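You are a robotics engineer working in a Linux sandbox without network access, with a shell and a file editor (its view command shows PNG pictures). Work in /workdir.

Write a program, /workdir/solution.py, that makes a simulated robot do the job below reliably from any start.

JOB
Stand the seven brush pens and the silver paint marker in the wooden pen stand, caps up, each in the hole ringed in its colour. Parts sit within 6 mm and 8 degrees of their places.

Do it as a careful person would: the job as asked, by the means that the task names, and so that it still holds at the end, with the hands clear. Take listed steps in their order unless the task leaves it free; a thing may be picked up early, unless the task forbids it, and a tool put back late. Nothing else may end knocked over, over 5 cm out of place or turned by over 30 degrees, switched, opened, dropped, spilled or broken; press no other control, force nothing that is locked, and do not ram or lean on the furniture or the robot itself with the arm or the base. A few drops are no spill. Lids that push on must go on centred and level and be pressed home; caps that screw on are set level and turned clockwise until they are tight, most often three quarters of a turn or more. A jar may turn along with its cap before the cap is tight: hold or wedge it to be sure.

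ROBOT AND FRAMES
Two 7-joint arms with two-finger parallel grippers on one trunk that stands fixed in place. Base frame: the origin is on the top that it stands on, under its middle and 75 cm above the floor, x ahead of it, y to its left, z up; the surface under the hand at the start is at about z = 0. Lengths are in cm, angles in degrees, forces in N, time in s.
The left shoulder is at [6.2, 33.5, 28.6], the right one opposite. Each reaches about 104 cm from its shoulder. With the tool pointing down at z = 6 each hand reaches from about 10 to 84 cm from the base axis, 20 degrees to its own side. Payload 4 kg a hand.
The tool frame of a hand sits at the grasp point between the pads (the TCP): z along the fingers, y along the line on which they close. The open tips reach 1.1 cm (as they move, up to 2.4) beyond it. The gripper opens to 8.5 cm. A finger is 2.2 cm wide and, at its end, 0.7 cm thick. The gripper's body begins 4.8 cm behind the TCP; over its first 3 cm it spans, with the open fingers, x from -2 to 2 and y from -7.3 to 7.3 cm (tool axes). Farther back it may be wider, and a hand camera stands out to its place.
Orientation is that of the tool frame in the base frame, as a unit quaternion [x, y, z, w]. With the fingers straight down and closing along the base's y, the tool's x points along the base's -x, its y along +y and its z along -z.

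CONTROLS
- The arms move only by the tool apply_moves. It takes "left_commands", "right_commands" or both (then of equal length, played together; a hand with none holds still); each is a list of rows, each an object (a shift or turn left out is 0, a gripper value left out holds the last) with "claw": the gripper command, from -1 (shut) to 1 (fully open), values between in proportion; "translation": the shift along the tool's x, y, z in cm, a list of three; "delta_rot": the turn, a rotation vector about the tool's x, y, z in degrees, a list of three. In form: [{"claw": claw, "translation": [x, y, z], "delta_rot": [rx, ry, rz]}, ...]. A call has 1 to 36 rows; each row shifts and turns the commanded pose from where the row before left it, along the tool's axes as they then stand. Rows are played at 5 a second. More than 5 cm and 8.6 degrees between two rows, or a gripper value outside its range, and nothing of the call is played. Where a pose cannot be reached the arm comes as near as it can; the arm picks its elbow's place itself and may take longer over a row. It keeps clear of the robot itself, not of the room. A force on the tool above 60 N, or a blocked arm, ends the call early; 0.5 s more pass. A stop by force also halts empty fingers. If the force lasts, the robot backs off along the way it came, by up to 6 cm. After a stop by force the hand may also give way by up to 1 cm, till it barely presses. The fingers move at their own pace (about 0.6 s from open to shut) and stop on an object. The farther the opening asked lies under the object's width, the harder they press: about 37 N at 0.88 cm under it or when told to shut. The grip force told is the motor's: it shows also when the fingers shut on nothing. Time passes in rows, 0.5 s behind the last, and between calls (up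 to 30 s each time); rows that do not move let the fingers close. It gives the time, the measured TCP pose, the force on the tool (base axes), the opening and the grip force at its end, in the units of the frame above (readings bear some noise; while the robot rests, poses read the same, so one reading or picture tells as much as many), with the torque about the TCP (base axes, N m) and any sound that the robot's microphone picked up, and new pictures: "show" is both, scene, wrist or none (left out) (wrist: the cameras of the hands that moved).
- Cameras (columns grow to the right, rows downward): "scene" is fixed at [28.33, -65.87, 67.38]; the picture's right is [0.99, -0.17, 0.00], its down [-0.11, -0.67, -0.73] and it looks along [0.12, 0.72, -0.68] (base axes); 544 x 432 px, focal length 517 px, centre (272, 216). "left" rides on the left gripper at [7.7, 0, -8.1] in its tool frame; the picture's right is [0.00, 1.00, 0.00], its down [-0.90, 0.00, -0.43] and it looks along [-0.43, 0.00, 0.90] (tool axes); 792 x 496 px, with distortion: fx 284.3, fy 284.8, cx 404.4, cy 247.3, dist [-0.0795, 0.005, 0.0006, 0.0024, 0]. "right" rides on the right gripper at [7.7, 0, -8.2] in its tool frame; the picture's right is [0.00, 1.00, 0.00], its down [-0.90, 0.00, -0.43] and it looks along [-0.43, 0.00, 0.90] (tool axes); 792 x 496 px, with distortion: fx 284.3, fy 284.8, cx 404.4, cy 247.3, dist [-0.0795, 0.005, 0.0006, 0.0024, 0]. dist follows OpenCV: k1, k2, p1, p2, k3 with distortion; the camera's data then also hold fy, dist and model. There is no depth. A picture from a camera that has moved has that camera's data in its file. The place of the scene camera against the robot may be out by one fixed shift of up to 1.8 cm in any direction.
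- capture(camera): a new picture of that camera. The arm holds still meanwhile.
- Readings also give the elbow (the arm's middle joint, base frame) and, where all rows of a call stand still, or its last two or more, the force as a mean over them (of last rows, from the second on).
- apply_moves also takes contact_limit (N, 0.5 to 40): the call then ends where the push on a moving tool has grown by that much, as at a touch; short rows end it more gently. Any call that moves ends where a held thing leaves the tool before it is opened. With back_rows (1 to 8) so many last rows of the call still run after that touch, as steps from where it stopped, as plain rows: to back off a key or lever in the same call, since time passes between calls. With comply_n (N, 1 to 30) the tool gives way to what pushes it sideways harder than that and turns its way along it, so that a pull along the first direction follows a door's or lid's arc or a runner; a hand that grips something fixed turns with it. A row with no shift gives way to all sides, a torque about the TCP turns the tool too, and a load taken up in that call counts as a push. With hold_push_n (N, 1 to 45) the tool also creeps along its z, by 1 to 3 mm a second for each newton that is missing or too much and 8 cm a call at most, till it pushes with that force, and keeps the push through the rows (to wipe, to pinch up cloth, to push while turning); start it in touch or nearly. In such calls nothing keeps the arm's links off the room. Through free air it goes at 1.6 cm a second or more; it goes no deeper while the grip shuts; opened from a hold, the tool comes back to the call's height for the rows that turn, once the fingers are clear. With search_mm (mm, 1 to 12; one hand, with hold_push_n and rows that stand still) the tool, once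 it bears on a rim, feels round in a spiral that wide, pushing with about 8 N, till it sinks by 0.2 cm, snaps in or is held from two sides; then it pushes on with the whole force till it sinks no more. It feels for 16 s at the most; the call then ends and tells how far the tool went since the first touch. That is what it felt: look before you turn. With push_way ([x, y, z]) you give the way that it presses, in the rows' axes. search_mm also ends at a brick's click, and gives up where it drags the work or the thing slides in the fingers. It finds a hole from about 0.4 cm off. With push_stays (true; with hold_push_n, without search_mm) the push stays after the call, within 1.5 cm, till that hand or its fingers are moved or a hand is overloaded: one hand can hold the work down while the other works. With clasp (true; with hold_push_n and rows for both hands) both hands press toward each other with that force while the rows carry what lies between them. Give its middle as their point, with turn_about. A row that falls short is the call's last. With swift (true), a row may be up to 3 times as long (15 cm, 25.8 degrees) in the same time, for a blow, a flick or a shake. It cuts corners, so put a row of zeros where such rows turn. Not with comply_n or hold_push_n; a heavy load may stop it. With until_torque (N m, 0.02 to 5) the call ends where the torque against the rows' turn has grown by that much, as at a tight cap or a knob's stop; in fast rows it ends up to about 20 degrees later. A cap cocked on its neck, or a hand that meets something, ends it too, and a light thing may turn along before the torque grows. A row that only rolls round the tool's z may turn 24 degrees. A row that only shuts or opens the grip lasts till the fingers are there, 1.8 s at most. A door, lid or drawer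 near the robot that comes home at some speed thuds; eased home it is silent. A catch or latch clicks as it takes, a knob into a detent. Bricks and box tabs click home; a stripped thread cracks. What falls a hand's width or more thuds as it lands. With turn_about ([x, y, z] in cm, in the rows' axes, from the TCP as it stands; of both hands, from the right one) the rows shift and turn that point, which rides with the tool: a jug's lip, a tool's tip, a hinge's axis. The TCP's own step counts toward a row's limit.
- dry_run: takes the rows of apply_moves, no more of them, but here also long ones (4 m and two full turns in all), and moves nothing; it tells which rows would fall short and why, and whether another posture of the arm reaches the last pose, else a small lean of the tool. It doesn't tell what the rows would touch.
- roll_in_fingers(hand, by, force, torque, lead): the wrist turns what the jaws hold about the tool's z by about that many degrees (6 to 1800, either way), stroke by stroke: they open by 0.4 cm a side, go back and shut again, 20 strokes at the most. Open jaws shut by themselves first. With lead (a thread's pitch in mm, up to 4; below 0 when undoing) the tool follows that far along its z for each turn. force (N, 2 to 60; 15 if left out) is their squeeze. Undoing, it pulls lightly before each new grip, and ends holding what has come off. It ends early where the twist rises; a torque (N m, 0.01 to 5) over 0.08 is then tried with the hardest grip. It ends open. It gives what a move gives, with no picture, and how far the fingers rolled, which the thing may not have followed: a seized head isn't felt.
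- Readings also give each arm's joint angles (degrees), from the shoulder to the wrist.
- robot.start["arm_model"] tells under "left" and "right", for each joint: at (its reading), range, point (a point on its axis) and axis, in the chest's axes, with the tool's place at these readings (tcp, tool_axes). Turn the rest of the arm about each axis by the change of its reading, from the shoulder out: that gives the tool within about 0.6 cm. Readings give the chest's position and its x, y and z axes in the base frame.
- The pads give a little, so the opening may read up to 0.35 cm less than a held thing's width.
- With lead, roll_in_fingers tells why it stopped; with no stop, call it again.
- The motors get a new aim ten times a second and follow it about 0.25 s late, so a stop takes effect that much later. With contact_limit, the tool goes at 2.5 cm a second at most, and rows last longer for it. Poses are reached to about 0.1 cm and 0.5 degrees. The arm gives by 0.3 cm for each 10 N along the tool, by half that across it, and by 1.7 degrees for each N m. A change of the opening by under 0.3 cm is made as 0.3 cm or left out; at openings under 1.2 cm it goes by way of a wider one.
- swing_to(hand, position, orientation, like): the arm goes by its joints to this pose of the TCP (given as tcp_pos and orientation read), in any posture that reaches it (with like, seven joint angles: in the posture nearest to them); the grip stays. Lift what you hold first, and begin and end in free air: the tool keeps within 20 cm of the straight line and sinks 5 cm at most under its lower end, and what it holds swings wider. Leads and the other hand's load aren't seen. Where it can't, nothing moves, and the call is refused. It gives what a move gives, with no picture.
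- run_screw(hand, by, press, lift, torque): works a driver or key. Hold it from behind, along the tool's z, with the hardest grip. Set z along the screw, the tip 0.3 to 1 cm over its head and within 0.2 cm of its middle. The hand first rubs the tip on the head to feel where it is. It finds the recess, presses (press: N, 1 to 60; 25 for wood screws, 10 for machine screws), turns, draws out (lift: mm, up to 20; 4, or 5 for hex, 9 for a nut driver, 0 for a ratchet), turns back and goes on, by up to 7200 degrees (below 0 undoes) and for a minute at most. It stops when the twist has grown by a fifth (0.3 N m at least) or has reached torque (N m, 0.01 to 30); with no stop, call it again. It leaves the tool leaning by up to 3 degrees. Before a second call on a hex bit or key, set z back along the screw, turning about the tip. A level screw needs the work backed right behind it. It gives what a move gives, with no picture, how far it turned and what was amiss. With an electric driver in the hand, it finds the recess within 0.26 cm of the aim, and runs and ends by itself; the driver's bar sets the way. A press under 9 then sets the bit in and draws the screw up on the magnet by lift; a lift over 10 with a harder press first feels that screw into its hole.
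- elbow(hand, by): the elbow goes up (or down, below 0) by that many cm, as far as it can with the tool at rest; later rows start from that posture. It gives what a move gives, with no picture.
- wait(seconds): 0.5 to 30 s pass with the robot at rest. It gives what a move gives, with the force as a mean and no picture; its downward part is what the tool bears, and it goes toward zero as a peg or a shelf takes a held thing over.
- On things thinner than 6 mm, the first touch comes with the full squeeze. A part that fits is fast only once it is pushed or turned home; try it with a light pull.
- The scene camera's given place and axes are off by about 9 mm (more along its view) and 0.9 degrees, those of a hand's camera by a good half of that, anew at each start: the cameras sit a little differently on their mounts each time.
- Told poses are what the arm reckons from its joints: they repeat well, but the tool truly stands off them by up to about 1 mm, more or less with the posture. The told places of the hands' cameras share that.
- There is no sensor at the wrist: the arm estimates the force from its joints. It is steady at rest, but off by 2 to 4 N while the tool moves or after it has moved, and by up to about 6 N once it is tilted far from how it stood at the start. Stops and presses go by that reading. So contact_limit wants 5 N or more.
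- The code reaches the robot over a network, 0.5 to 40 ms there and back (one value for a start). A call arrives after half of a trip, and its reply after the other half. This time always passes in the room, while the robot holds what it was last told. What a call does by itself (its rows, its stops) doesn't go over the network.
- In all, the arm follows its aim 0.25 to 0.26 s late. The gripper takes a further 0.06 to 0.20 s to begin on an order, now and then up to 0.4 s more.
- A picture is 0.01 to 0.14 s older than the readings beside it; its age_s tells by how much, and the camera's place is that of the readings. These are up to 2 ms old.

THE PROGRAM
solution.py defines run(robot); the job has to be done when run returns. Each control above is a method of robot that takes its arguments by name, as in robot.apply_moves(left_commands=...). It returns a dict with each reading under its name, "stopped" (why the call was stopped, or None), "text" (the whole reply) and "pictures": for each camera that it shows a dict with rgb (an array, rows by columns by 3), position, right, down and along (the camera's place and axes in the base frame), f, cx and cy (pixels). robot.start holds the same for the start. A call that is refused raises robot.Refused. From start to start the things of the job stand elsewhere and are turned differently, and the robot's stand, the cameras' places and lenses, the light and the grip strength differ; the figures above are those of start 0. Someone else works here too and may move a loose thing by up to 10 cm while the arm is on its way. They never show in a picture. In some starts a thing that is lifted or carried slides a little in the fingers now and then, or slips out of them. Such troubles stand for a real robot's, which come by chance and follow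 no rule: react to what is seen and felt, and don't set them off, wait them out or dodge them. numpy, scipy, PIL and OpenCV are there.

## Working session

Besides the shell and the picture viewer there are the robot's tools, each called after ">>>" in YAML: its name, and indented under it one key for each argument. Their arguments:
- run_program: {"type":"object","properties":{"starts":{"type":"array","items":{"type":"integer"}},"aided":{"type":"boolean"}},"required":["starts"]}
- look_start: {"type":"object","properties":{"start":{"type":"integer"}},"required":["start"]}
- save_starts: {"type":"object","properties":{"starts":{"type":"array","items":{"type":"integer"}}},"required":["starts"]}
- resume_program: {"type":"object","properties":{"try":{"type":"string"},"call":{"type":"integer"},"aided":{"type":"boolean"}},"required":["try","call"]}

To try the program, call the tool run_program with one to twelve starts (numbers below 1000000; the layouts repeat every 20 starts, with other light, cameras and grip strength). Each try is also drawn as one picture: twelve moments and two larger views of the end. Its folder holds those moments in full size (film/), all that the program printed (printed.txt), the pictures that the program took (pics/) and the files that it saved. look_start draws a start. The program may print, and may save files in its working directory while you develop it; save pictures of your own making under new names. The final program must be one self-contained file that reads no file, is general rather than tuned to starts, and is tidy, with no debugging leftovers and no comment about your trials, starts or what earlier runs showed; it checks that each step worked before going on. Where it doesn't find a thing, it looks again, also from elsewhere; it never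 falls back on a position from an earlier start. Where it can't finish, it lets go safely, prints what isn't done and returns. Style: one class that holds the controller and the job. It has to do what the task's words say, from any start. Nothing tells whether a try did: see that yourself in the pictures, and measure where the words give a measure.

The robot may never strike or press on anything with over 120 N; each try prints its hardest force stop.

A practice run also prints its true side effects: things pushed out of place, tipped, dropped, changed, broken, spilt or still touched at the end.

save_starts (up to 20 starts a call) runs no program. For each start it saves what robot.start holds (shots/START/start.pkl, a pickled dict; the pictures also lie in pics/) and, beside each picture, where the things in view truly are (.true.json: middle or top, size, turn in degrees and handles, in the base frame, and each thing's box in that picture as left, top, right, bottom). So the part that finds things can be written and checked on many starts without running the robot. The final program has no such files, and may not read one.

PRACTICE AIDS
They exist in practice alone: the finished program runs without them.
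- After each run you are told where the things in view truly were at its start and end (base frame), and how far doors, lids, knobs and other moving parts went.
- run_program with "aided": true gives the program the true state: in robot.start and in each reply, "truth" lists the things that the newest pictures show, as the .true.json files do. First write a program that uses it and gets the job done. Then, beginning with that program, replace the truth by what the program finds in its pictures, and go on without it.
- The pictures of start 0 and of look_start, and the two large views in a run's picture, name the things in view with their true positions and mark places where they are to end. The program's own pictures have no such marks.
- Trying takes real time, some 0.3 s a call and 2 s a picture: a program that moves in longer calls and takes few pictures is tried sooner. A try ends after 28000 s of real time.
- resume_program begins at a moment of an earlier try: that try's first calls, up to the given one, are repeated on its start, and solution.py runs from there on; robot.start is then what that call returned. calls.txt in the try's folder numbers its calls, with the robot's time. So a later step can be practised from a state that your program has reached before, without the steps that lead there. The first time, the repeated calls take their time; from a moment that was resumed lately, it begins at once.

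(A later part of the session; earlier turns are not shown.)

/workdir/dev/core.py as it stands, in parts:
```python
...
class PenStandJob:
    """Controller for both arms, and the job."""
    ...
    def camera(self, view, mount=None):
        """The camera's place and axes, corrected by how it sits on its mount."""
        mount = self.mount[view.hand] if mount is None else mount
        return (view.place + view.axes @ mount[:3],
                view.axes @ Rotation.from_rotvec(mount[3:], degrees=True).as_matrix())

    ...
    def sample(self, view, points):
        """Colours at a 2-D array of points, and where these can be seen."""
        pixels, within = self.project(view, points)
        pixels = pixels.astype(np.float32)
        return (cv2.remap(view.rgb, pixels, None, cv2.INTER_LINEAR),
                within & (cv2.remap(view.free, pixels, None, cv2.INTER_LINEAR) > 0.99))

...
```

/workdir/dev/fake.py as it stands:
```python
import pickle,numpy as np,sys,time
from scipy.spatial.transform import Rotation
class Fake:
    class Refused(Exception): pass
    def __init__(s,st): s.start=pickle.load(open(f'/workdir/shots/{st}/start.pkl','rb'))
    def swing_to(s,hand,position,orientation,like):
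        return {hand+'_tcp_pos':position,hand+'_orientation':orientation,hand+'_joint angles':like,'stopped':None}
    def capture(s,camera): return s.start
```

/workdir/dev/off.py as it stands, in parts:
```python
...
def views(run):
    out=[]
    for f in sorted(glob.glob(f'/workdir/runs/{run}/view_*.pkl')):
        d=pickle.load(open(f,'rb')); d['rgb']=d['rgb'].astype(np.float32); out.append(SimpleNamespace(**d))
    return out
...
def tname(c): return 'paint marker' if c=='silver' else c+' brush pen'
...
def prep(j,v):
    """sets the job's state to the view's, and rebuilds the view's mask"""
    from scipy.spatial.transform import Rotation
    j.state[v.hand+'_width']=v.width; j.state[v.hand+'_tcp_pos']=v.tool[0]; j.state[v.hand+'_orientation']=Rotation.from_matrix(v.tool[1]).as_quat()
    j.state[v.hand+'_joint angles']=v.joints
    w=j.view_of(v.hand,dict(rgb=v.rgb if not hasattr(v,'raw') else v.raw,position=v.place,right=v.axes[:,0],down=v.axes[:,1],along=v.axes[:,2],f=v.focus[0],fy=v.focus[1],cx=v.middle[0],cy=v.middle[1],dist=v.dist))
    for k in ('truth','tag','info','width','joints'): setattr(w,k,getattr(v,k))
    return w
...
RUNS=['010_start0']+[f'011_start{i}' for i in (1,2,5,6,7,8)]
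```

View /workdir/pics/a.png

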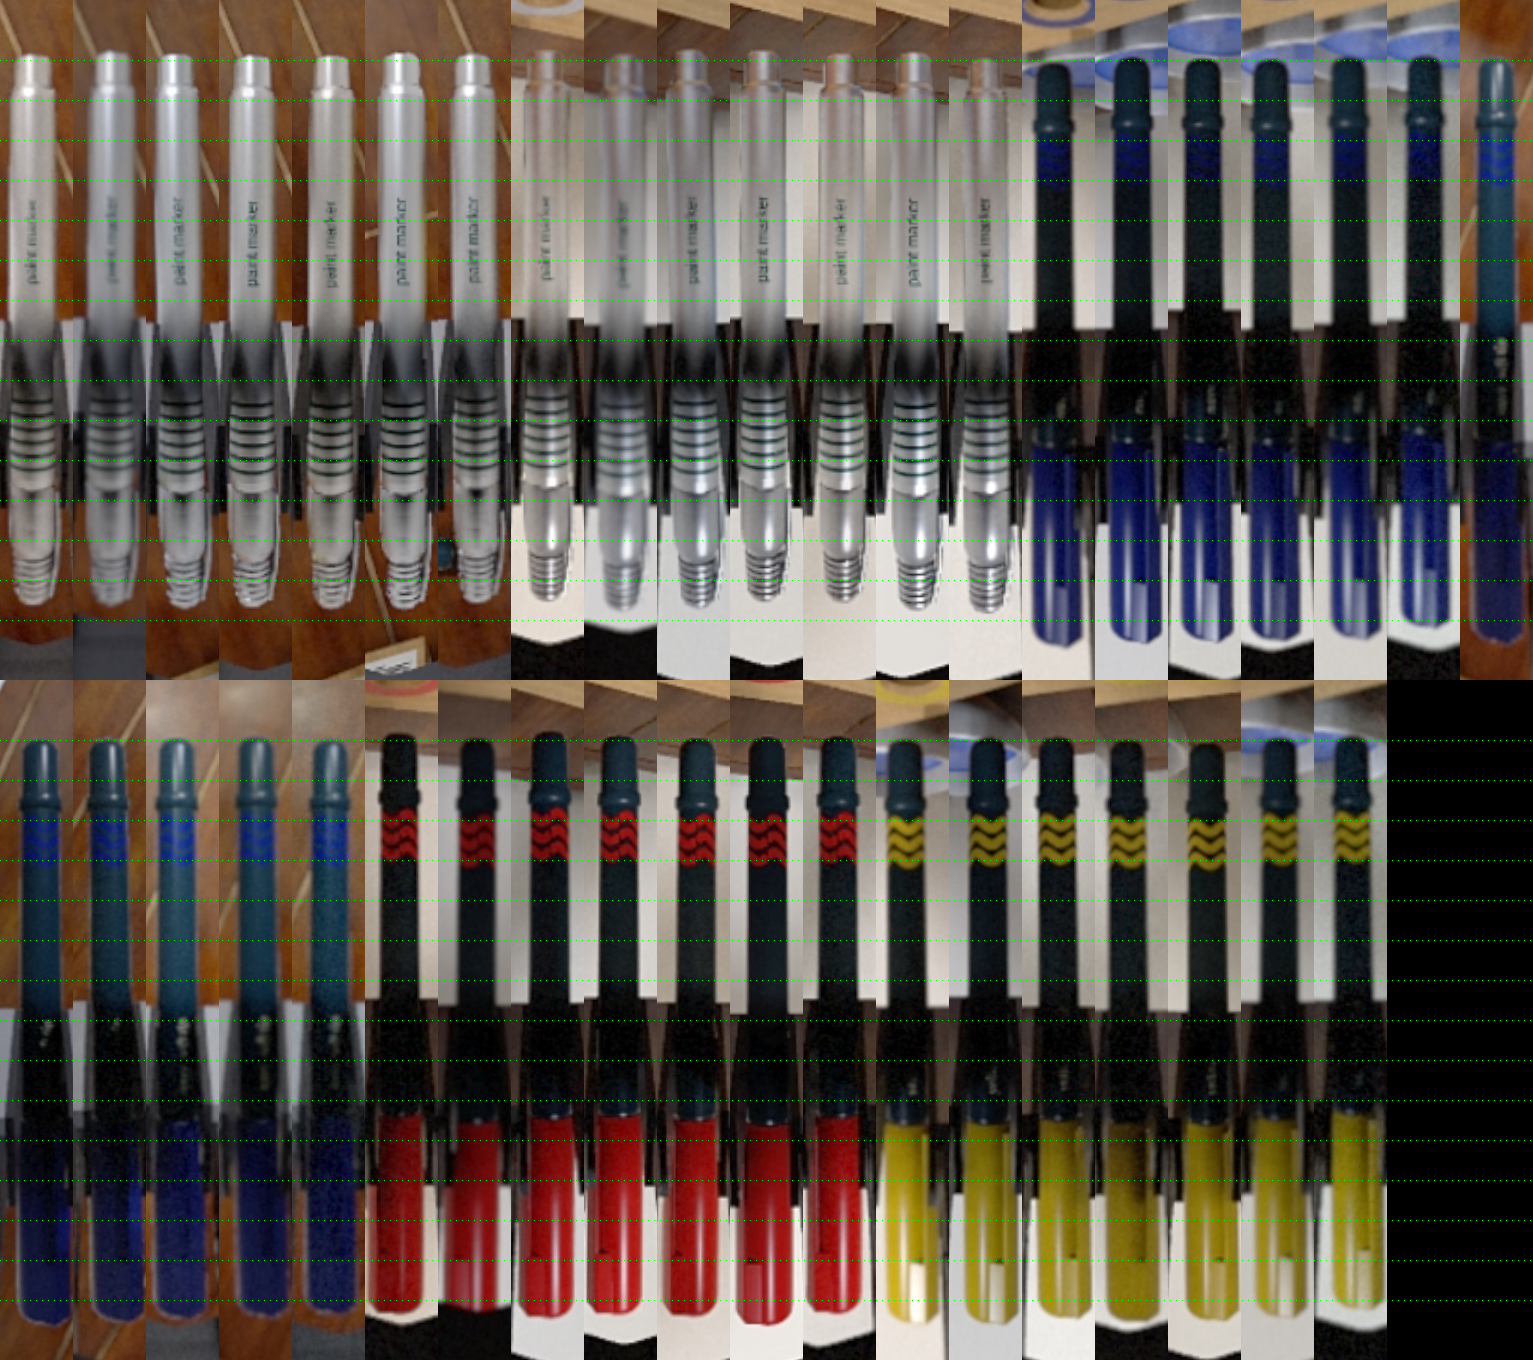

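```bash
cd /workdir/dev; cat > dbg5.py <<'E'
from off import *
from core import *
import sys
def cues(j,v,tail,d,c):
    along=np.arange(-2,16.5,0.02); side=v.tool[1][:,1]
    strip=j.sample(v,tail+along[:,None,None]*d+np.linspace(-.33,.33,13)[:,None]*side)[0]
    def rise(x,w=0.07): return ndimage.gaussian_filter1d(x,w/0.02,order=1)
    def mean(x,w): return ndimage.uniform_filter1d(x,int(w/0.02)|1)
    core=strip[:,3:-3]
    pale=np.percentile(strip.min(-1),25,axis=1)
    if c=='silver':
        light=np.log(core.mean((1,2))+20)
        line=ndimage.gaussian_filter1d(light,3,order=2)
        return along,[(0,rise(core[...,2].mean(1)))]+[(8.5+.345*k,line) for k in range(6)]+[(13.6,rise(mean(pale,.2)))]
    vivid=np.ptp(strip,axis=-1).mean(1)
    return along,[(0,-rise(np.sqrt(np.median(core[...,0],1)+10))),(2.45,mean(vivid,1.2)-mean(vivid,2.0)),(9.5,rise(np.sqrt(vivid+10))),(14.5,rise(pale))]
res={}
for run in RUNS:
    V=views(run); j=PenStandJob(fake.Fake(0))
    for i,u in enumerate(V):
        if u.tag not in ('near','hover') or u.width<0.5: continue
        j.mount[u.hand]=u.mount; v=prep(j,u); c=u.info['c']
        a=np.radians(25); d=v.tool[1]@np.array([-np.cos(a),0,-np.sin(a)])
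        ctr=np.array(v.truth[tname(c)]['centre']); tail=ctr-(6.3 if c=='silver' else 6.5)*d
        along,C=cues(j,v,tail,d,c)
        m=np.array([along[np.argmax(x*(np.abs(along-s)<(.16 if c=='silver' and 8<s<11 else .5)))] for s,x in C])
        cam=j.camera(v)[0]-tail; sc=cam@d; D=np.linalg.norm(cam-sc*d)
        res.setdefault(c=='silver',[]).append(m)
        print(run,u.hand,c,u.tag,m[0].round(2),m[1:]-m[0],round(sc,2),round(D,2))
for k in res: 
    m=np.array(res[k]); print(np.median(m,0),np.std(m-m[:,:1],0))
E
python3 dbg5.py
```

```text
010_start0 right orange hover 0.04 [ 2.52  9.56 14.56] 4.38 12.41
010_start0 right orange near 0.08 [ 2.5   9.54 14.5 ] 4.38 12.39
010_start0 right lime hover 0.06 [ 2.48  9.54 14.42] 4.42 12.39
010_start0 right lime near 0.04 [ 2.52  9.58 14.48] 4.43 12.42
010_start0 right pink hover -0.04 [ 2.54  9.6  14.56] 4.42 12.42
010_start0 right pink near 0.02 [ 2.54  9.6  14.56] 4.5 12.42
010_start0 right navy hover 0.06 [ 2.52  9.8  14.6 ] 4.44 12.45
010_start0 right navy near -0.02 [ 2.54  9.84 14.62] 4.37 12.47
010_start0 right yellow hover -0.48 [ 3.06 10.12 15.02] 4.38 12.43
010_start0 right yellow near 0.02 [ 2.54  9.58 14.44] 4.39 12.38
010_start0 left sky blue hover -0.16 [ 2.54  9.56 14.46] 4.52 14.14
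010_start0 left sky blue near -0.16 [ 2.58  9.6  14.5 ] 4.54 14.17
010_start0 left silver hover -0.24 [ 8.7   9.06  9.4   9.72 10.06 10.4  13.72] 4.53 14.16
010_start0 left silver near -0.36 [ 8.84  9.2   9.54  9.88 10.2  10.54 13.86] 4.53 14.19
010_start0 left red hover -0.16 [ 2.52  9.56 14.48] 4.54 14.16
010_start0 left red near -0.14 [ 2.52  9.52 14.42] 4.54 14.07
011_start1 right orange hover -0.02 [ 2.58  9.62 14.56] 5.18 12.05
011_start1 right orange near 0.0 [ 2.56  9.6  14.52] 5.17 12.03
011_start1 right lime hover 0.0 [ 2.54  9.6  14.48] 5.2 12.01
011_start1 right lime near -0.02 [ 2.54  9.6  14.48] 5.19 12.02
011_start1 right pink hover -0.02 [ 2.52  9.62 14.56] 5.22 12.04
011_start1 right pink near -0.04 [ 2.52  9.58 14.5 ] 5.21 11.99
011_start1 right navy hover -0.08 [ 2.54  9.72 14.62] 5.29 12.06
011_start1 right navy near 0.0 [ 2.52  9.72 14.6 ] 5.37 12.08
011_start1 right yellow hover -0.04 [ 2.56  9.66 14.6 ] 4.98 12.15
011_start1 right yellow near 0.06 [ 2.54  9.6  14.52] 5.04 12.08
011_start1 left silver hover -0.14 [ 8.78  9.14  9.18  9.52  9.86 10.52 13.84] 5.52 13.86
011_start1 left silver near -0.22 [ 8.84  9.2   9.54  9.88 10.22 10.54 13.84] 5.49 13.77
011_start1 left red hover -0.02 [ 2.56  9.6  14.46] 5.53 13.84
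011_start1 left red near -0.02 [ 2.54  9.58 14.42] 5.51 13.8
011_start2 right orange hover -0.08 [ 2.54  9.54 14.44] 4.68 12.92
011_start2 right orange near -0.04 [ 2.52  9.52 14.44] 4.7 12.93
011_start2 right lime hover -0.08 [ 2.54  9.6  14.52] 4.56 12.96
011_start2 right lime near -0.08 [ 2.54  9.62 14.54] 4.56 12.96
011_start2 right pink hover -0.08 [ 2.54  9.58 14.52] 4.49 12.99
011_start2 right pink near -0.1 [ 2.54  9.58 14.52] 4.49 12.95
011_start2 right navy hover -0.02 [ 2.52  9.6  14.5 ] 4.36 13.01
011_start2 right navy near -0.06 [ 2.54  9.6  14.52] 4.33 13.01
011_start2 right yellow hover -0.06 [ 2.54  9.58 14.48] 4.8 12.92
011_start2 right yellow near 0.0 [ 2.48  9.54 14.42] 4.8 12.9
011_start2 left sky blue hover -0.14 [ 2.56  9.68 14.64] 5.23 12.53
011_start2 left sky blue near -0.1 [ 2.52  9.6  14.52] 5.23 12.44
011_start2 left silver hover -0.26 [ 8.84  9.2   9.54  9.88 10.22 10.56 13.9 ] 5.22 12.57
011_start2 left silver near -0.26 [ 8.86  9.22  9.54  9.88 10.22 10.56 13.9 ] 5.23 12.54
011_start2 left red hover -0.22 [ 2.58  9.7  14.66] 5.23 12.56
011_start2 left red near -0.08 [ 2.52  9.62 14.56] 5.28 12.51
011_start5 right orange hover 0.06 [ 2.52  9.54 14.4 ] 5.42 13.61
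011_start5 right orange near 0.02 [ 2.5   9.52 14.38] 5.36 13.6
011_start5 right lime hover 0.06 [ 2.52  9.54 14.32] 5.31 13.63
011_start5 right lime near 0.02 [ 2.54  9.54 14.34] 5.27 13.65
011_start5 right pink hover 0.02 [ 2.56  9.58 14.42] 5.42 13.57
011_start5 right pink near 0.08 [ 2.54  9.56 14.4 ] 5.45 13.56
011_start5 right navy hover 0.0 [ 2.56  9.7  14.48] 5.44 13.62
011_start5 right navy near 0.02 [ 2.54  9.6  14.44] 5.45 13.6
011_start5 right yellow hover 0.02 [ 2.54  9.56 14.48] 5.48 13.61
011_start5 right yellow near 0.04 [ 2.52  9.58 14.46] 5.49 13.6
011_start5 left sky blue hover -0.12 [ 2.54  9.56 14.54] 4.6 13.19
011_start5 left sky blue near -0.04 [ 2.54  9.54 14.52] 4.66 13.17
011_start5 left silver hover -0.22 [ 8.74  9.08  9.42  9.74 10.08 10.42 13.68] 4.81 13.17
011_start5 left silver near -0.32 [ 8.92  9.24  9.58  9.92 10.26 10.6  13.9 ] 4.84 13.23
011_start5 left red hover -0.1 [ 2.5   9.54 14.46] 4.77 13.09
011_start5 left red near -0.02 [ 2.5   9.54 14.44] 4.87 13.09
011_start6 right orange hover 0.06 [ 2.5   9.48 14.34] 4.61 13.5
011_start6 right orange near 0.0 [ 2.52  9.5  14.38] 4.59 13.54
011_start6 right lime hover 0.06 [ 2.52  9.48 14.32] 4.59 13.57
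011_start6 right lime near 0.06 [ 2.54  9.54 14.4 ] 4.65 13.62
011_start6 right pink hover 0.0 [ 2.54  9.54 14.46] 4.62 13.63
011_start6 right pink near 0.06 [ 2.52  9.5  14.4 ] 4.66 13.59
011_start6 right yellow hover 0.08 [ 2.54  9.52 14.4 ] 4.74 13.63
011_start6 right yellow near -0.02 [ 2.52  9.5  14.36] 4.61 13.57
011_start6 left sky blue hover -0.06 [ 2.54  9.54 14.44] 4.61 13.03
011_start6 left sky blue near -0.02 [ 2.52  9.54 14.44] 4.64 13.07
011_start6 left silver hover -0.16 [ 8.72  9.08  9.4   9.74 10.06 10.4  13.66] 4.66 12.96
011_start6 left silver near -0.18 [ 8.82  9.16  9.5   9.82 10.16 10.5  13.76] 4.7 13.0
011_start6 left red hover -0.04 [ 2.54  9.56 14.42] 4.61 13.09
011_start6 left red near -0.02 [ 2.52  9.56 14.44] 4.61 13.1
011_start7 right orange hover -0.1 [ 2.56  9.58 14.52] 4.37 13.11
011_start7 right orange near -0.02 [ 2.5   9.52 14.44] 4.4 13.08
011_start7 right lime hover -0.08 [ 2.54  9.6  14.5 ] 4.45 13.24
011_start7 right lime near 0.0 [ 2.52  9.56 14.44] 4.5 13.19
011_start7 right pink hover -0.08 [ 2.54  9.56 14.48] 4.26 13.1
011_start7 right pink near -0.06 [ 2.52  9.56 14.48] 4.25 13.12
011_start7 right navy hover -0.08 [ 2.54  9.66 14.5 ] 4.34 13.18
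011_start7 right navy near -0.1 [ 2.5   9.6  14.46] 4.31 13.17
011_start7 right yellow hover -0.04 [ 2.52  9.54 14.42] 4.34 13.01
011_start7 right yellow near 0.0 [ 2.52  9.56 14.44] 4.35 13.02
011_start7 left sky blue hover -0.02 [ 2.54  9.64 14.58] 5.39 12.79
011_start7 left sky blue near -0.46 [ 2.9  10.   14.94] 5.31 12.8
011_start7 left silver hover -0.18 [ 8.82  9.18  9.52  9.86 10.2  10.54 13.88] 5.23 12.81
011_start7 left silver near -0.12 [-1.88  8.84  9.16  9.52  9.84 10.2  13.84] 5.29 12.8
011_start7 left red hover -0.08 [ 2.58  9.72 14.7 ] 5.45 12.97
011_start7 left red near -0.24 [ 2.72  9.82 14.76] 5.44 12.89
011_start8 right pink hover -0.1 [ 2.52  9.5  14.6 ] 4.5 13.44
011_start8 right pink near -0.06 [ 2.52  9.44 14.82] 4.54 13.33
011_start8 right navy hover -0.1 [ 2.46  9.48 14.26] 4.88 13.47
011_start8 right navy near -0.02 [ 2.44  9.44 14.26] 4.94 13.5
011_start8 right yellow hover -0.08 [ 2.5   9.44 14.28] 4.9 13.47
011_start8 right yellow near 0.02 [ 2.5   9.46 14.3 ] 5.03 13.5
011_start8 left sky blue hover -0.06 [ 2.54  9.56 14.48] 4.5 13.51
011_start8 left sky blue near -0.08 [ 2.52  9.5  14.4 ] 4.43 13.44
011_start8 left silver hover -0.04 [ 8.6   8.94  9.3   9.64  9.98 10.32 13.8 ] 4.71 13.75
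011_start8 left silver near -0.5 [ 9.04  9.4   9.74 10.1  10.44 10.78 14.26] 4.71 13.73
011_start8 left red hover -0.1 [ 2.54  9.54 14.42] 4.43 13.45
011_start8 left red near -0.1 [ 2.54  9.52 14.38] 4.45 13.43
[-0.02  2.5   9.54 14.44] [0.   0.07 0.1  0.12]
[-0.22  8.57  8.92  9.25  9.6   9.94 10.28 13.63] [0.   2.75 0.13 0.15 0.15 0.16 0.13 0.14]
```

```bash
cd /workdir; ls; ls dev runs; wc -l dev/*.py; cat dev/core.py
```

```text
dev
mont.py
pics
runs
shots
solution.py
start0
dev:
base.py
cam.py
core.py
dbg1.py
dbg2.py
dbg3.py
dbg4.py
dbg5.py
fake.py
kin.py
off.py
rings.py
t1.py
t2.py
t3.py

runs:
002_start4
003_start0
004_start0
005_start0
005_start11
005_start3
005_start4
006_start0
007_start0
008_start0
009_start0
010_start0
011_start1
011_start2
011_start5
011_start6
011_start7
011_start8
x003
   63 dev/base.py
   35 dev/cam.py
  428 dev/core.py
   21 dev/dbg1.py
    9 dev/dbg2.py
   25 dev/dbg3.py
    9 dev/dbg4.py
   31 dev/dbg5.py
    8 dev/fake.py
   36 dev/kin.py
   35 dev/off.py
   27 dev/rings.py
   26 dev/t1.py
   74 dev/t2.py
   25 dev/t3.py
  852 total
"""Stands the seven brush pens and the paint marker, caps up, in their holes of the pen stand."""
from itertools import product
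from types import SimpleNamespace

import cv2
import numpy as np
from scipy import ndimage
from scipy.optimize import least_squares, linear_sum_assignment
from scipy.spatial.transform import Rotation

HANDS = ("left", "right")
UP = np.array([0.0, 0.0, 1.0])
HOLE_PITCH = 4.0
HOLE_PLACES = (np.arange(8) - 3.5) * HOLE_PITCH
STAND_TOP = 4.2
RING_RADIUS = 1.3
PEN_HEIGHT = 15.2
TRAVEL_WIDTH = 2.2

# Balls (x, y, z, radius) in the tool frame that cover the hand; the first four are the fingers.
HAND_BALLS = np.array(
    [(0, y, 1.2, 1.3) for y in (-1.3, 1.3)] + [(0, y, -0.7, 1.5) for y in (-1.5, 1.5)]
    + [(0, side * y, z, 1.7) for side in (-1, 1) for y, z in ((3.1, -3), (4.2, -5), (5.2, -7))]
    + [(0, 0, -3.6, 2.6), (0, 0, -7, 3.2), (0, 0, -11.5, 4.2), (0, 0, -15.5, 4.2), (0, 0, -20, 4.3),
       (0, 0, -25, 4.8), (-4.2, 0, -9.4, 2.3), (-4.2, 0, -11.2, 2.3), (8.3, 0, -10.2, 2.4)]
    + [(5.8, y, -15.6, 3.0) for y in (-2.6, 0, 2.6)])
# Boxes (low corner, high corner) to keep out of: the robot's mast, in the base frame, and the desk's
# furnishings, in the stand's frame (x away from the robot, y along the stand to the left).
MAST_BOXES = np.array([[(-8, -5, 0), (11.5, 5, 14)], [(-25, -3, 0), (6, 3, 120)]], float)
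DESK_BOXES = np.array([
    [(-2.3, -16.5, 0), (2.3, 16.5, STAND_TOP)],  # the stand
    [(4, -36, 0), (20, 0, 3.5)],  # paint dishes
    [(1, 21.5, 0), (20, 60, 10)],  # pen pot
    [(-5, 35, 0), (20, 70, 7)],  # timer
    [(2, -90, 0), (20, -35, 22)],  # glass and bottle
    [(-24, 45, 28), (20, 90, 47)],  # lamp
    [(17, -200, 0), (60, 200, 200)],  # wall
], float)


class PenStandJob:
    """Controller for both arms, and the job."""

    class Trouble(Exception):
        """A step didn't work as planned."""

    def __init__(self, robot):
        self.robot = robot
        self.state = dict(robot.start)
        self.arms = {hand: self.arm_model(hand) for hand in HANDS}
        self.mount = {hand: np.zeros(6) for hand in HANDS}
        self.stand = None
        self.filled = set()
        self.random = np.random.default_rng(0)

    # ------------------------------------------------------------------ geometry

    @staticmethod
    def heading(yaw):
        return np.array([np.cos(np.radians(yaw)), np.sin(np.radians(yaw)), 0.0])

    @staticmethod
    def tool_axes(yaw, lean):
        """Fingers down with the camera behind them as seen along yaw; lean > 0 points them backward."""
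        return Rotation.from_euler("ZY", [yaw, lean + 180], degrees=True).as_matrix()

    def holes(self, stand=None):
        """The holes' middles at the stand's top, from right to left; a stand is (x, y, z, yaw)."""
        stand = self.stand if stand is None else stand
        return stand[:3] + HOLE_PLACES[:, None] * self.heading(stand[3] + 90)

    # ------------------------------------------------------------------ kinematics and clearance

    def arm_model(self, hand):
        """The arm's joint axes and tool in the base frame, with all joints at zero."""
        model = self.state["arm_model"][hand]
        chest, origin = np.array(self.state["chest axes"]), np.array(self.state["chest position"])
        axes = np.array(model["axis"]) @ chest
        arm = SimpleNamespace(
            points=np.array(model["point"]) @ chest + origin,
            axes=axes / np.linalg.norm(axes, axis=1, keepdims=True),
            tcp=np.array(model["tcp"]) @ chest + origin,
            tool=Rotation.from_matrix((np.array(model["tool_axes"]) @ chest).T).as_matrix(),
            limits=np.array(model["range"]))
        arm.tcp, arm.tool, arm.points, arm.axes = (
            part[0] for part in self.forward(arm, -np.array(model["at"])))
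        return arm

    @staticmethod
    def forward(arm, joints):
        """Tool places, tool axes, joint points and joint axes for rows of joint angles."""
        joints = np.radians(np.atleast_2d(joints))
        turn, shift = np.tile(np.eye(3), (len(joints), 1, 1)), np.zeros((len(joints), 3))
        points, axes = [], []
        for angles, point, axis in zip(joints.T, arm.points, arm.axes):
            points.append(turn @ point + shift)
            axes.append(turn @ axis)
            turn = turn @ Rotation.from_rotvec(angles[:, None] * axis).as_matrix()
            shift = points[-1] - turn @ point
        return turn @ arm.tcp + shift, turn @ arm.tool, np.stack(points, 1), np.stack(axes, 1)

    def inverse(self, arm, places, axes, swivels, flips):
        """Elbow-up joint angles for rows of tool poses, third joints and wrist branches, and which are good."""
        shoulder, elbow, wrist = arm.points[[1, 3, 5]]
        goal = places + axes @ (arm.tool.T @ (wrist - arm.tcp))
        upper, fore = np.linalg.norm(elbow - shoulder), np.linalg.norm(wrist - elbow)
        x, y, z = (goal - shoulder).T
        span = np.clip(np.sqrt(x * x + y * y + z * z), upper - fore + 1, upper + fore - 0.1)
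        joints = np.zeros((len(goal), 7))
        joints[:, 0] = np.arctan2(y, x) * np.sign(arm.axes[0, 2])
        joints[:, 1] = np.arctan2(np.hypot(x, y), z) - np.arccos(
            (upper ** 2 + span ** 2 - fore ** 2) / (2 * upper * span))
        joints[:, 3] = np.pi - np.arccos((upper ** 2 + fore ** 2 - span ** 2) / (2 * upper * fore))
        joints = np.degrees(joints)
        joints[:, 2] = swivels
        free = [0, 1, 3]
        for _ in range(10):
            _, tool, points, spins = self.forward(arm, joints)
            miss = goal - points[:, 5]
            slope = np.cross(spins[:, free], points[:, 5:6] - points[:, free])
            step = np.linalg.solve(slope @ slope.swapaxes(1, 2) + np.eye(3), slope @ miss[..., None])
            joints[:, free] += np.degrees(step[..., 0]).clip(-20, 20)
        rest = Rotation.from_matrix(arm.tool @ tool.swapaxes(1, 2) @ axes @ arm.tool.T)
        angles = rest.as_euler("ZYZ", degrees=True)
        angles = np.where(flips[:, None], angles * (1, -1, 1) + (180, 0, 180), angles)
        joints[:, 4:] = angles * np.sign([arm.axes[4, 2], arm.axes[5, 1], arm.axes[6, 2]])
        joints = (joints + 180) % 360 - 180
        within = np.all((joints > arm.limits[:, 0] + 6) & (joints < arm.limits[:, 1] - 6), axis=1)
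        return joints, within & (np.linalg.norm(miss, axis=1) < 0.05)

    def arm_balls(self, hand, joints, load=None):
        """Middles and radii of balls that cover the hand, its load and the arm, for rows of joint angles."""
        place, axes, points, _ = self.forward(self.arms[hand], joints)
        balls = HAND_BALLS if load is None else np.vstack([HAND_BALLS, load])
        middles = [place[:, None] + balls[:, :3] @ axes.swapaxes(1, 2)]
        radii = [balls[:, 3]]
        for start, end, sizes in ((5, 3, [6.8, 5.5, 5, 5, 5.5]), (3, 1, [8, 6, 6, 6, 6, 7])):
            share = np.arange(len(sizes))[:, None] / len(sizes)
            middles.append(points[:, [start]] + share * (points[:, [end]] - points[:, [start]]))
            radii.append(sizes)
        return np.concatenate(middles, 1), np.concatenate(radii)

    @staticmethod
    def box_distance(points, boxes):
        outside = np.maximum(boxes[:, 0] - points[..., None, :], points[..., None, :] - boxes[:, 1])
        return (np.linalg.norm(outside.clip(0), axis=-1) + outside.max(-1).clip(None, 0)).min(-1)

    def clearance(self, hand, joints, load=None, fingers=True):
        """Least room in cm between the arm and all else, for rows of joint angles."""
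        middles, radii = self.arm_balls(hand, joints, load)
        if not fingers:
            middles, radii = middles[:, 4:], radii[4:]
        room = np.minimum(middles[..., 2] - 1.3, self.box_distance(middles, MAST_BOXES) - 1)
        if self.stand is not None:
            frame = np.array([self.heading(self.stand[3]), self.heading(self.stand[3] + 90), UP])
            pens = [[(-0.7, HOLE_PLACES[i] - 0.7, 0), (0.7, HOLE_PLACES[i] + 0.7, PEN_HEIGHT)]
                    for i in self.filled]
            boxes = np.concatenate([DESK_BOXES, np.reshape(pens, (-1, 2, 3))])
            room = np.minimum(room, self.box_distance((middles - self.stand[:3] * (1, 1, 0)) @ frame.T, boxes))
        other = HANDS[1 - HANDS.index(hand)]
        others, other_radii = self.arm_balls(other, self.joints(other))
        apart = np.sqrt(np.abs((middles ** 2).sum(-1)[..., None] + (others[0] ** 2).sum(-1)
                               - 2 * middles @ others[0].T))
        room = np.minimum(room, (apart - other_radii).min(-1) - 2)
        for name, count in ((other, None), (hand, -7)):
            column = self.arms[name].points[0]
            box = np.array([[(*(column[:2] - 5), 0), (*(column[:2] + 5), 33)]])
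            room[:, :count] = np.minimum(room[:, :count], self.box_distance(middles[:, :count], box) - 2)
        return (room - radii).min(1)

    def postures(self, hand, strokes, load=None, margin=1.0, fingers=True):
        """Clear postures for strokes (equally long lists of poses): joint angles, which stroke, strain."""
        which, swivels, flips = np.array(list(product(range(len(strokes)), range(-45, 46, 15), (0, 1)))).T
        stages, good = [], True
        for poses in zip(*strokes):
            places, axes = (np.array(part, float)[which] for part in zip(*poses))
            joints, reached = self.inverse(self.arms[hand], places, axes, swivels, flips > 0)
            good = good & reached & (self.clearance(hand, joints, load, fingers) > margin)
            stages.append(joints)
        joints = np.stack(stages, 1)
        good &= np.ptp(joints, axis=1).max(1) < 45
        size = np.abs(joints[good])
        near_limit = (size - (150, 90, 60, 122, 140, 92, 140)).clip(0) @ (3, 5, 3, 10, 5, 5, 5)
        near_line = ((12, 25, 25) - size[..., [1, 3, 5]]).clip(0) @ (3, 8, 6)
        return joints[good], which[good], (near_limit + near_line + 0.6 * size[..., 2]).max(1)

    @staticmethod
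    def effort(start, end):
        step = np.abs(end - start)
        return 0.5 * step.max(-1) + 0.2 * step.sum(-1)

    def shortfall(self, hand, ways, load):
        """How much room each way, a chain of postures, lacks where it is tightest."""
        share = np.linspace(0, 1, 18)[:, None]
        paths = (ways[:, :-1, None] + share * np.diff(ways, axis=1)[:, :, None]).reshape(len(ways), -1, 7)
        room = self.clearance(hand, paths.reshape(-1, 7), load).reshape(len(ways), -1)
        need = 2.5
        for end in (0, -1):
            away = np.abs(paths - paths[:, [end]]).max(-1)
            need = np.minimum(need, room[:, [end]] - 0.3 + 0.06 * away)
        return (need - room).max(1).clip(0)

    def route(self, hand, goal, load=None):
        """Ways that lead clear of all things to goal, straight or by some postures in between."""
        start, limits = self.joints(hand), self.arms[hand].limits
        if not self.shortfall(hand, np.array([[start, goal]]), load)[0]:
            yield [goal]
        for stops, spread in product((1, 2, 3), (15, 40)):
            middle = np.linspace(start, goal, stops + 2)
            spread = np.pad(np.full((stops, 7), float(spread)), ((1, 1), (0, 0)))
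            for turn in range(8):
                ways = middle + spread * self.random.normal(size=(60, *middle.shape))
                ways[:, 1:-1] = ways[:, 1:-1].clip(limits[:, 0] + 8, limits[:, 1] - 8)
                lack = self.shortfall(hand, ways, load)
                order = np.argsort(self.effort(ways[:, :-1], ways[:, 1:]).sum(1) + 60 * lack + 40 * (lack > 0))
                if turn >= 2 and not lack[order[0]]:
                    yield ways[order[0], 1:]
                    break
                middle, spread = ways[order[:8]].mean(0), 0.3 * spread + 0.8 * ways[order[:8]].std(0)

    # ------------------------------------------------------------------ motion

    def pose(self, hand):
        return (np.array(self.state[f"{hand}_tcp_pos"], float),
                Rotation.from_quat(self.state[f"{hand}_orientation"]).as_matrix())

    def joints(self, hand):
        return np.array(self.state[f"{hand}_joint angles"], float)

    def swing(self, hand, goal, load=None):
        """Takes the arm by its joints to a posture; a leg that is refused is made in halves."""
        for _ in range(3):
            ahead = list(next(self.route(hand, goal, load), []))
            while ahead:
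                place, axes, _, _ = self.forward(self.arms[hand], ahead[0])
                try:
                    self.state.update(self.robot.swing_to(
                        hand=hand, position=place[0].tolist(), like=ahead[0].tolist(),
                        orientation=Rotation.from_matrix(axes[0]).as_quat().tolist()))
                except self.robot.Refused:
                    if np.abs(ahead[0] - self.joints(hand)).max() < 8 or len(ahead) > 8:
                        break
                    ahead.insert(0, (ahead[0] + self.joints(hand)) / 2)
                    continue
                if self.state["stopped"]:
                    raise self.Trouble(f"the {hand} arm was stopped: {self.state['stopped']}")
                ahead.pop(0)
                if not ahead:
                    return
        raise self.Trouble(f"no clear way for the {hand} arm")

    def swing_to_any(self, hand, poses, load=None, margin=2.0):
        """Takes the tool to the handiest of some poses."""
        joints, _, strain = self.postures(hand, [[pose] for pose in poses], load, margin)
        if not len(joints):
            raise self.Trouble(f"no clear posture for the {hand} arm")
        joints = joints[:, 0]
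        self.swing(hand, joints[np.argmin(strain + self.effort(self.joints(hand), joints))], load)

    def move(self, hand, place, axes=None, step=2.5, **options):
        """Takes the tool in a straight line to a pose; tells whether it was stopped on the way."""
        start, start_axes = self.pose(hand)
        turn = Rotation.from_matrix(start_axes.T @ (start_axes if axes is None else axes)).as_rotvec()
        count = int(np.clip(np.ceil(max(np.linalg.norm(place - start) / step,
                                        np.degrees(np.linalg.norm(turn)) / 5)), 1, 36))
        rows = [{"translation": Rotation.from_rotvec(-turn * i / count).apply(
                     start_axes.T @ (place - start) / count).tolist(),
                 "delta_rot": (np.degrees(turn) / count).tolist()} for i in range(count)]
        self.state.update(self.robot.apply_moves(**{f"{hand}_commands": rows}, **options))
        return bool(self.state["stopped"])

    def grip(self, hand, width):
        """Drives the fingers to an opening in cm and tells the opening that they reach."""
        self.state.update(self.robot.apply_moves(**{f"{hand}_commands": [{"claw": width / 4.26 - 1}]}))
        return self.state[f"{hand}_width"]

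    def park(self, hand):
        """Takes an arm high up to its own side."""
        side = 1 if hand == "left" else -1
        self.swing_to_any(hand, [((20, 29 * side, 42), self.tool_axes(yaw, 0)) for yaw in (-45, 0, 45)])

    # ------------------------------------------------------------------ pictures

    def view_of(self, hand, picture):
        """A hand camera's picture with its lens, its told pose and the part that the hand doesn't hide."""
        view = SimpleNamespace(
            hand=hand, rgb=np.asarray(picture["rgb"], np.float32), tool=self.pose(hand),
            place=np.array(picture["position"], float),
            axes=np.array([picture["right"], picture["down"], picture["along"]], float).T,
            focus=np.array([picture["f"], picture.get("fy", picture["f"])]),
            middle=np.array([picture["cx"], picture["cy"]]),
            dist=np.array(picture.get("dist", np.zeros(5)), float))
        half = self.state[f"{hand}_width"] / 2
        outline = [(1.6, half + 1.5, 2.9), (2.2, half + 3.6, -1.5), (2.2, 7.8, -6.3), (-2, 7.8, -6.3)]
        corners = np.array([(x, side * y, z) for x, y, z in outline for side in (-1, 1)])
        pixels = self.project(view, view.tool[0] + corners @ view.tool[1].T)[0]
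        view.free = np.ones(view.rgb.shape[:2], np.float32)
        cv2.fillConvexPoly(view.free, cv2.convexHull(pixels.astype(np.int32)), 0)
        return view

    def look(self, hand):
        return self.view_of(hand, self.robot.capture(camera=hand)["pictures"][hand])

    def camera(self, view, mount=None):
        """The camera's place and axes, corrected by how it sits on its mount."""
        mount = self.mount[view.hand] if mount is None else mount
        return (view.place + view.axes @ mount[:3],
                view.axes @ Rotation.from_rotvec(mount[3:], degrees=True).as_matrix())

    def project(self, view, points, mount=None):
        """Pixels of points, and whether these lie within the lens's field."""
        place, axes = self.camera(view, mount)
        local = (points - place) @ axes
        x, y = np.moveaxis(local[..., :2] / local[..., 2:].clip(0.1), -1, 0).clip(-2, 2)
        k1, k2, p1, p2, k3 = view.dist
        r2 = x * x + y * y
        gain = 1 + r2 * (k1 + r2 * (k2 + r2 * k3))
        bent = np.stack([x * gain + 2 * p1 * x * y + p2 * (r2 + 2 * x * x),
                         y * gain + p1 * (r2 + 2 * y * y) + 2 * p2 * x * y], -1)
        return bent * view.focus + view.middle, (r2 < 3.9) & (local[..., 2] > 0.1)

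    def sample(self, view, points):
        """Colours at a 2-D array of points, and where these can be seen."""
        pixels, within = self.project(view, points)
        pixels = pixels.astype(np.float32)
        return (cv2.remap(view.rgb, pixels, None, cv2.INTER_LINEAR),
                within & (cv2.remap(view.free, pixels, None, cv2.INTER_LINEAR) > 0.99))

    @staticmethod
    def grid(xs, ys, z):
        return np.stack([*np.meshgrid(xs, ys, indexing="ij"), np.full((len(xs), len(ys)), z)], -1)

    # ------------------------------------------------------------------ the stand

    def hole_map(self, view, points):
        """How much each point of a 1 mm grid is a dark spot with light wood all round."""
        colours, seen = self.sample(view, points)
        light = cv2.GaussianBlur(colours.mean(-1) * seen, (0, 0), 2).astype(np.float32)
        shifts = [np.round(17.5 * self.heading(yaw)[:2]).astype(int) for yaw in range(0, 360, 45)]
        around = np.min([np.roll(light, shift, (0, 1)) for shift in shifts], 0)
        return seen * (around - light) / (around + light + 20)

    def spot_stand(self, view):
        """The row of eight holes as (score, stand); the score is 0 without one."""
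        points = self.grid(np.arange(15, 75, 0.1), np.arange(-55, 55, 0.1), STAND_TOP)
        hole = self.hole_map(view, points)
        peaks = np.argwhere((hole == ndimage.maximum_filter(hole, 15)) & (hole > 0.2))
        hole = ndimage.maximum_filter(hole, 5)
        best = (0.0, None)
        for first, last in product(peaks, peaks):
            if last[1] > first[1] and abs(0.1 * np.linalg.norm(last - first) - 7 * HOLE_PITCH) < 2:
                score = np.sort(hole[tuple(np.linspace(first, last, 8).round().astype(int).T)])[:5].mean()
                if score > best[0]:
                    right, left = points[tuple(first)], points[tuple(last)]
                    yaw = np.degrees(np.arctan2(right[0] - left[0], left[1] - right[1]))
                    best = (score, np.append((right + left) / 2, yaw))
        return best

    def ring_middle(self, view, guess):
        """Fits a circle to the outer edge of the ring near guess; its middle, or None."""
        ways = np.array([self.heading(yaw) for yaw in range(0, 360, 8)])
        radii = np.arange(0.85, 1.8, 0.025)
        middle = guess.copy()
        for reach in (0.35, 0.25, 0.2):
            colours, seen = self.sample(view, middle + ways[:, None] * radii[:, None])
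            seen = seen.all(1)
            if seen.sum() < 25:
                return None
            ring, wood = (np.median(colours[seen][:, np.abs(radii - r) < 0.06], (0, 1)) for r in (1.03, 1.65))
            if np.linalg.norm(ring - wood) < 12:
                return None
            share = (colours - wood) @ (ring - wood) / ((ring - wood) @ (ring - wood))
            drop = -ndimage.gaussian_filter1d(share, 2.0, axis=1, order=1)
            drop = drop.clip(0) * (np.abs(radii - RING_RADIUS) < reach)
            weight = (drop - 0.5 * drop.max(1, keepdims=True)).clip(1e-9)
            edge = weight @ radii / weight.sum(1)
            good = seen & (np.abs(drop.sum(1) - 1) < 0.5)
            if good.sum() < 20:
                return None
            fit = least_squares(lambda p: ways[good, :2] @ p[:2] + p[2] - edge[good], [0, 0, RING_RADIUS],
                                loss="soft_l1", f_scale=0.02)
            middle[:2] += fit.x[:2]
        round_enough = (np.abs(fit.fun) < 0.06).sum() >= 22 and abs(fit.x[2] - RING_RADIUS) < 0.15
        return middle if round_enough else None

    def ring_pixels(self, view, search=False):
        """Numbers and pixels of the rings that can be made out; with search they may be 1.7 cm off."""
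        middles = {}
        for number, guess in enumerate(self.holes()):
            if search:
                steps = np.arange(-35, 36) / 10
                points = self.grid(guess[0] + steps, guess[1] + steps, guess[2])
                hole = self.hole_map(view, points)[18:-18, 18:-18]
                guess = points[18:-18, 18:-18][np.unravel_index(hole.argmax(), hole.shape)]
            middle = self.ring_middle(view, guess)
            if middle is not None:
                middles[number] = middle
        return list(middles), self.project(view, np.reshape(list(middles.values()), (-1, 3)))[0]

    def fit_mount(self, hand, views, sights):
        """Fits the camera's mount and the stand to the rings' pixels; tells the miss in pixels."""
        def misses(guess):
            holes = self.holes(guess[6:])
            pixels = [self.project(view, holes[numbers], guess[:6])[0] - seen
                      for view, (numbers, seen) in zip(views, sights)]
            return np.concatenate([0.3 * guess[:6], [guess[8] - STAND_TOP], np.concatenate(pixels).ravel()])

        fit = least_squares(misses, np.append(self.mount[hand], self.stand), loss="soft_l1", f_scale=0.5)
        self.mount[hand], self.stand = fit.x[:6], fit.x[6:]
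        return np.median(np.abs(fit.fun[7:]))

    def aimed_pose(self, target, distance, yaw, lean):
        """The tool pose from which the camera sees target, clear of the fingers, at a distance."""
        axes = self.tool_axes(yaw, lean)
        return target - axes @ (distance * np.array([-0.26, 0, 0.966]) + (7.7, 0, -8.1)), axes

    def calibrate(self, hand):
        """Looks at the stand from several sides to learn its place and how the camera sits."""
        side = 1 if hand == "left" else -1
        views, sights = [], []
        for distance, yaw, lean in ((24, 0, -5), (22, 35 * side, -10), (22, -35 * side, -10),
                                    (17, 0, -15), (20, 25 * side, -45)):
            self.swing_to_any(hand, [self.aimed_pose(self.stand[:3], distance, self.stand[3] + yaw + more, lean)
                                     for more in (-10, 0, 10)])
            views.append(self.look(hand))
            sights.append(self.ring_pixels(views[-1], search=True))
            self.fit_mount(hand, views, sights)
        return self.fit_mount(hand, views, [self.ring_pixels(view) for view in views])
```

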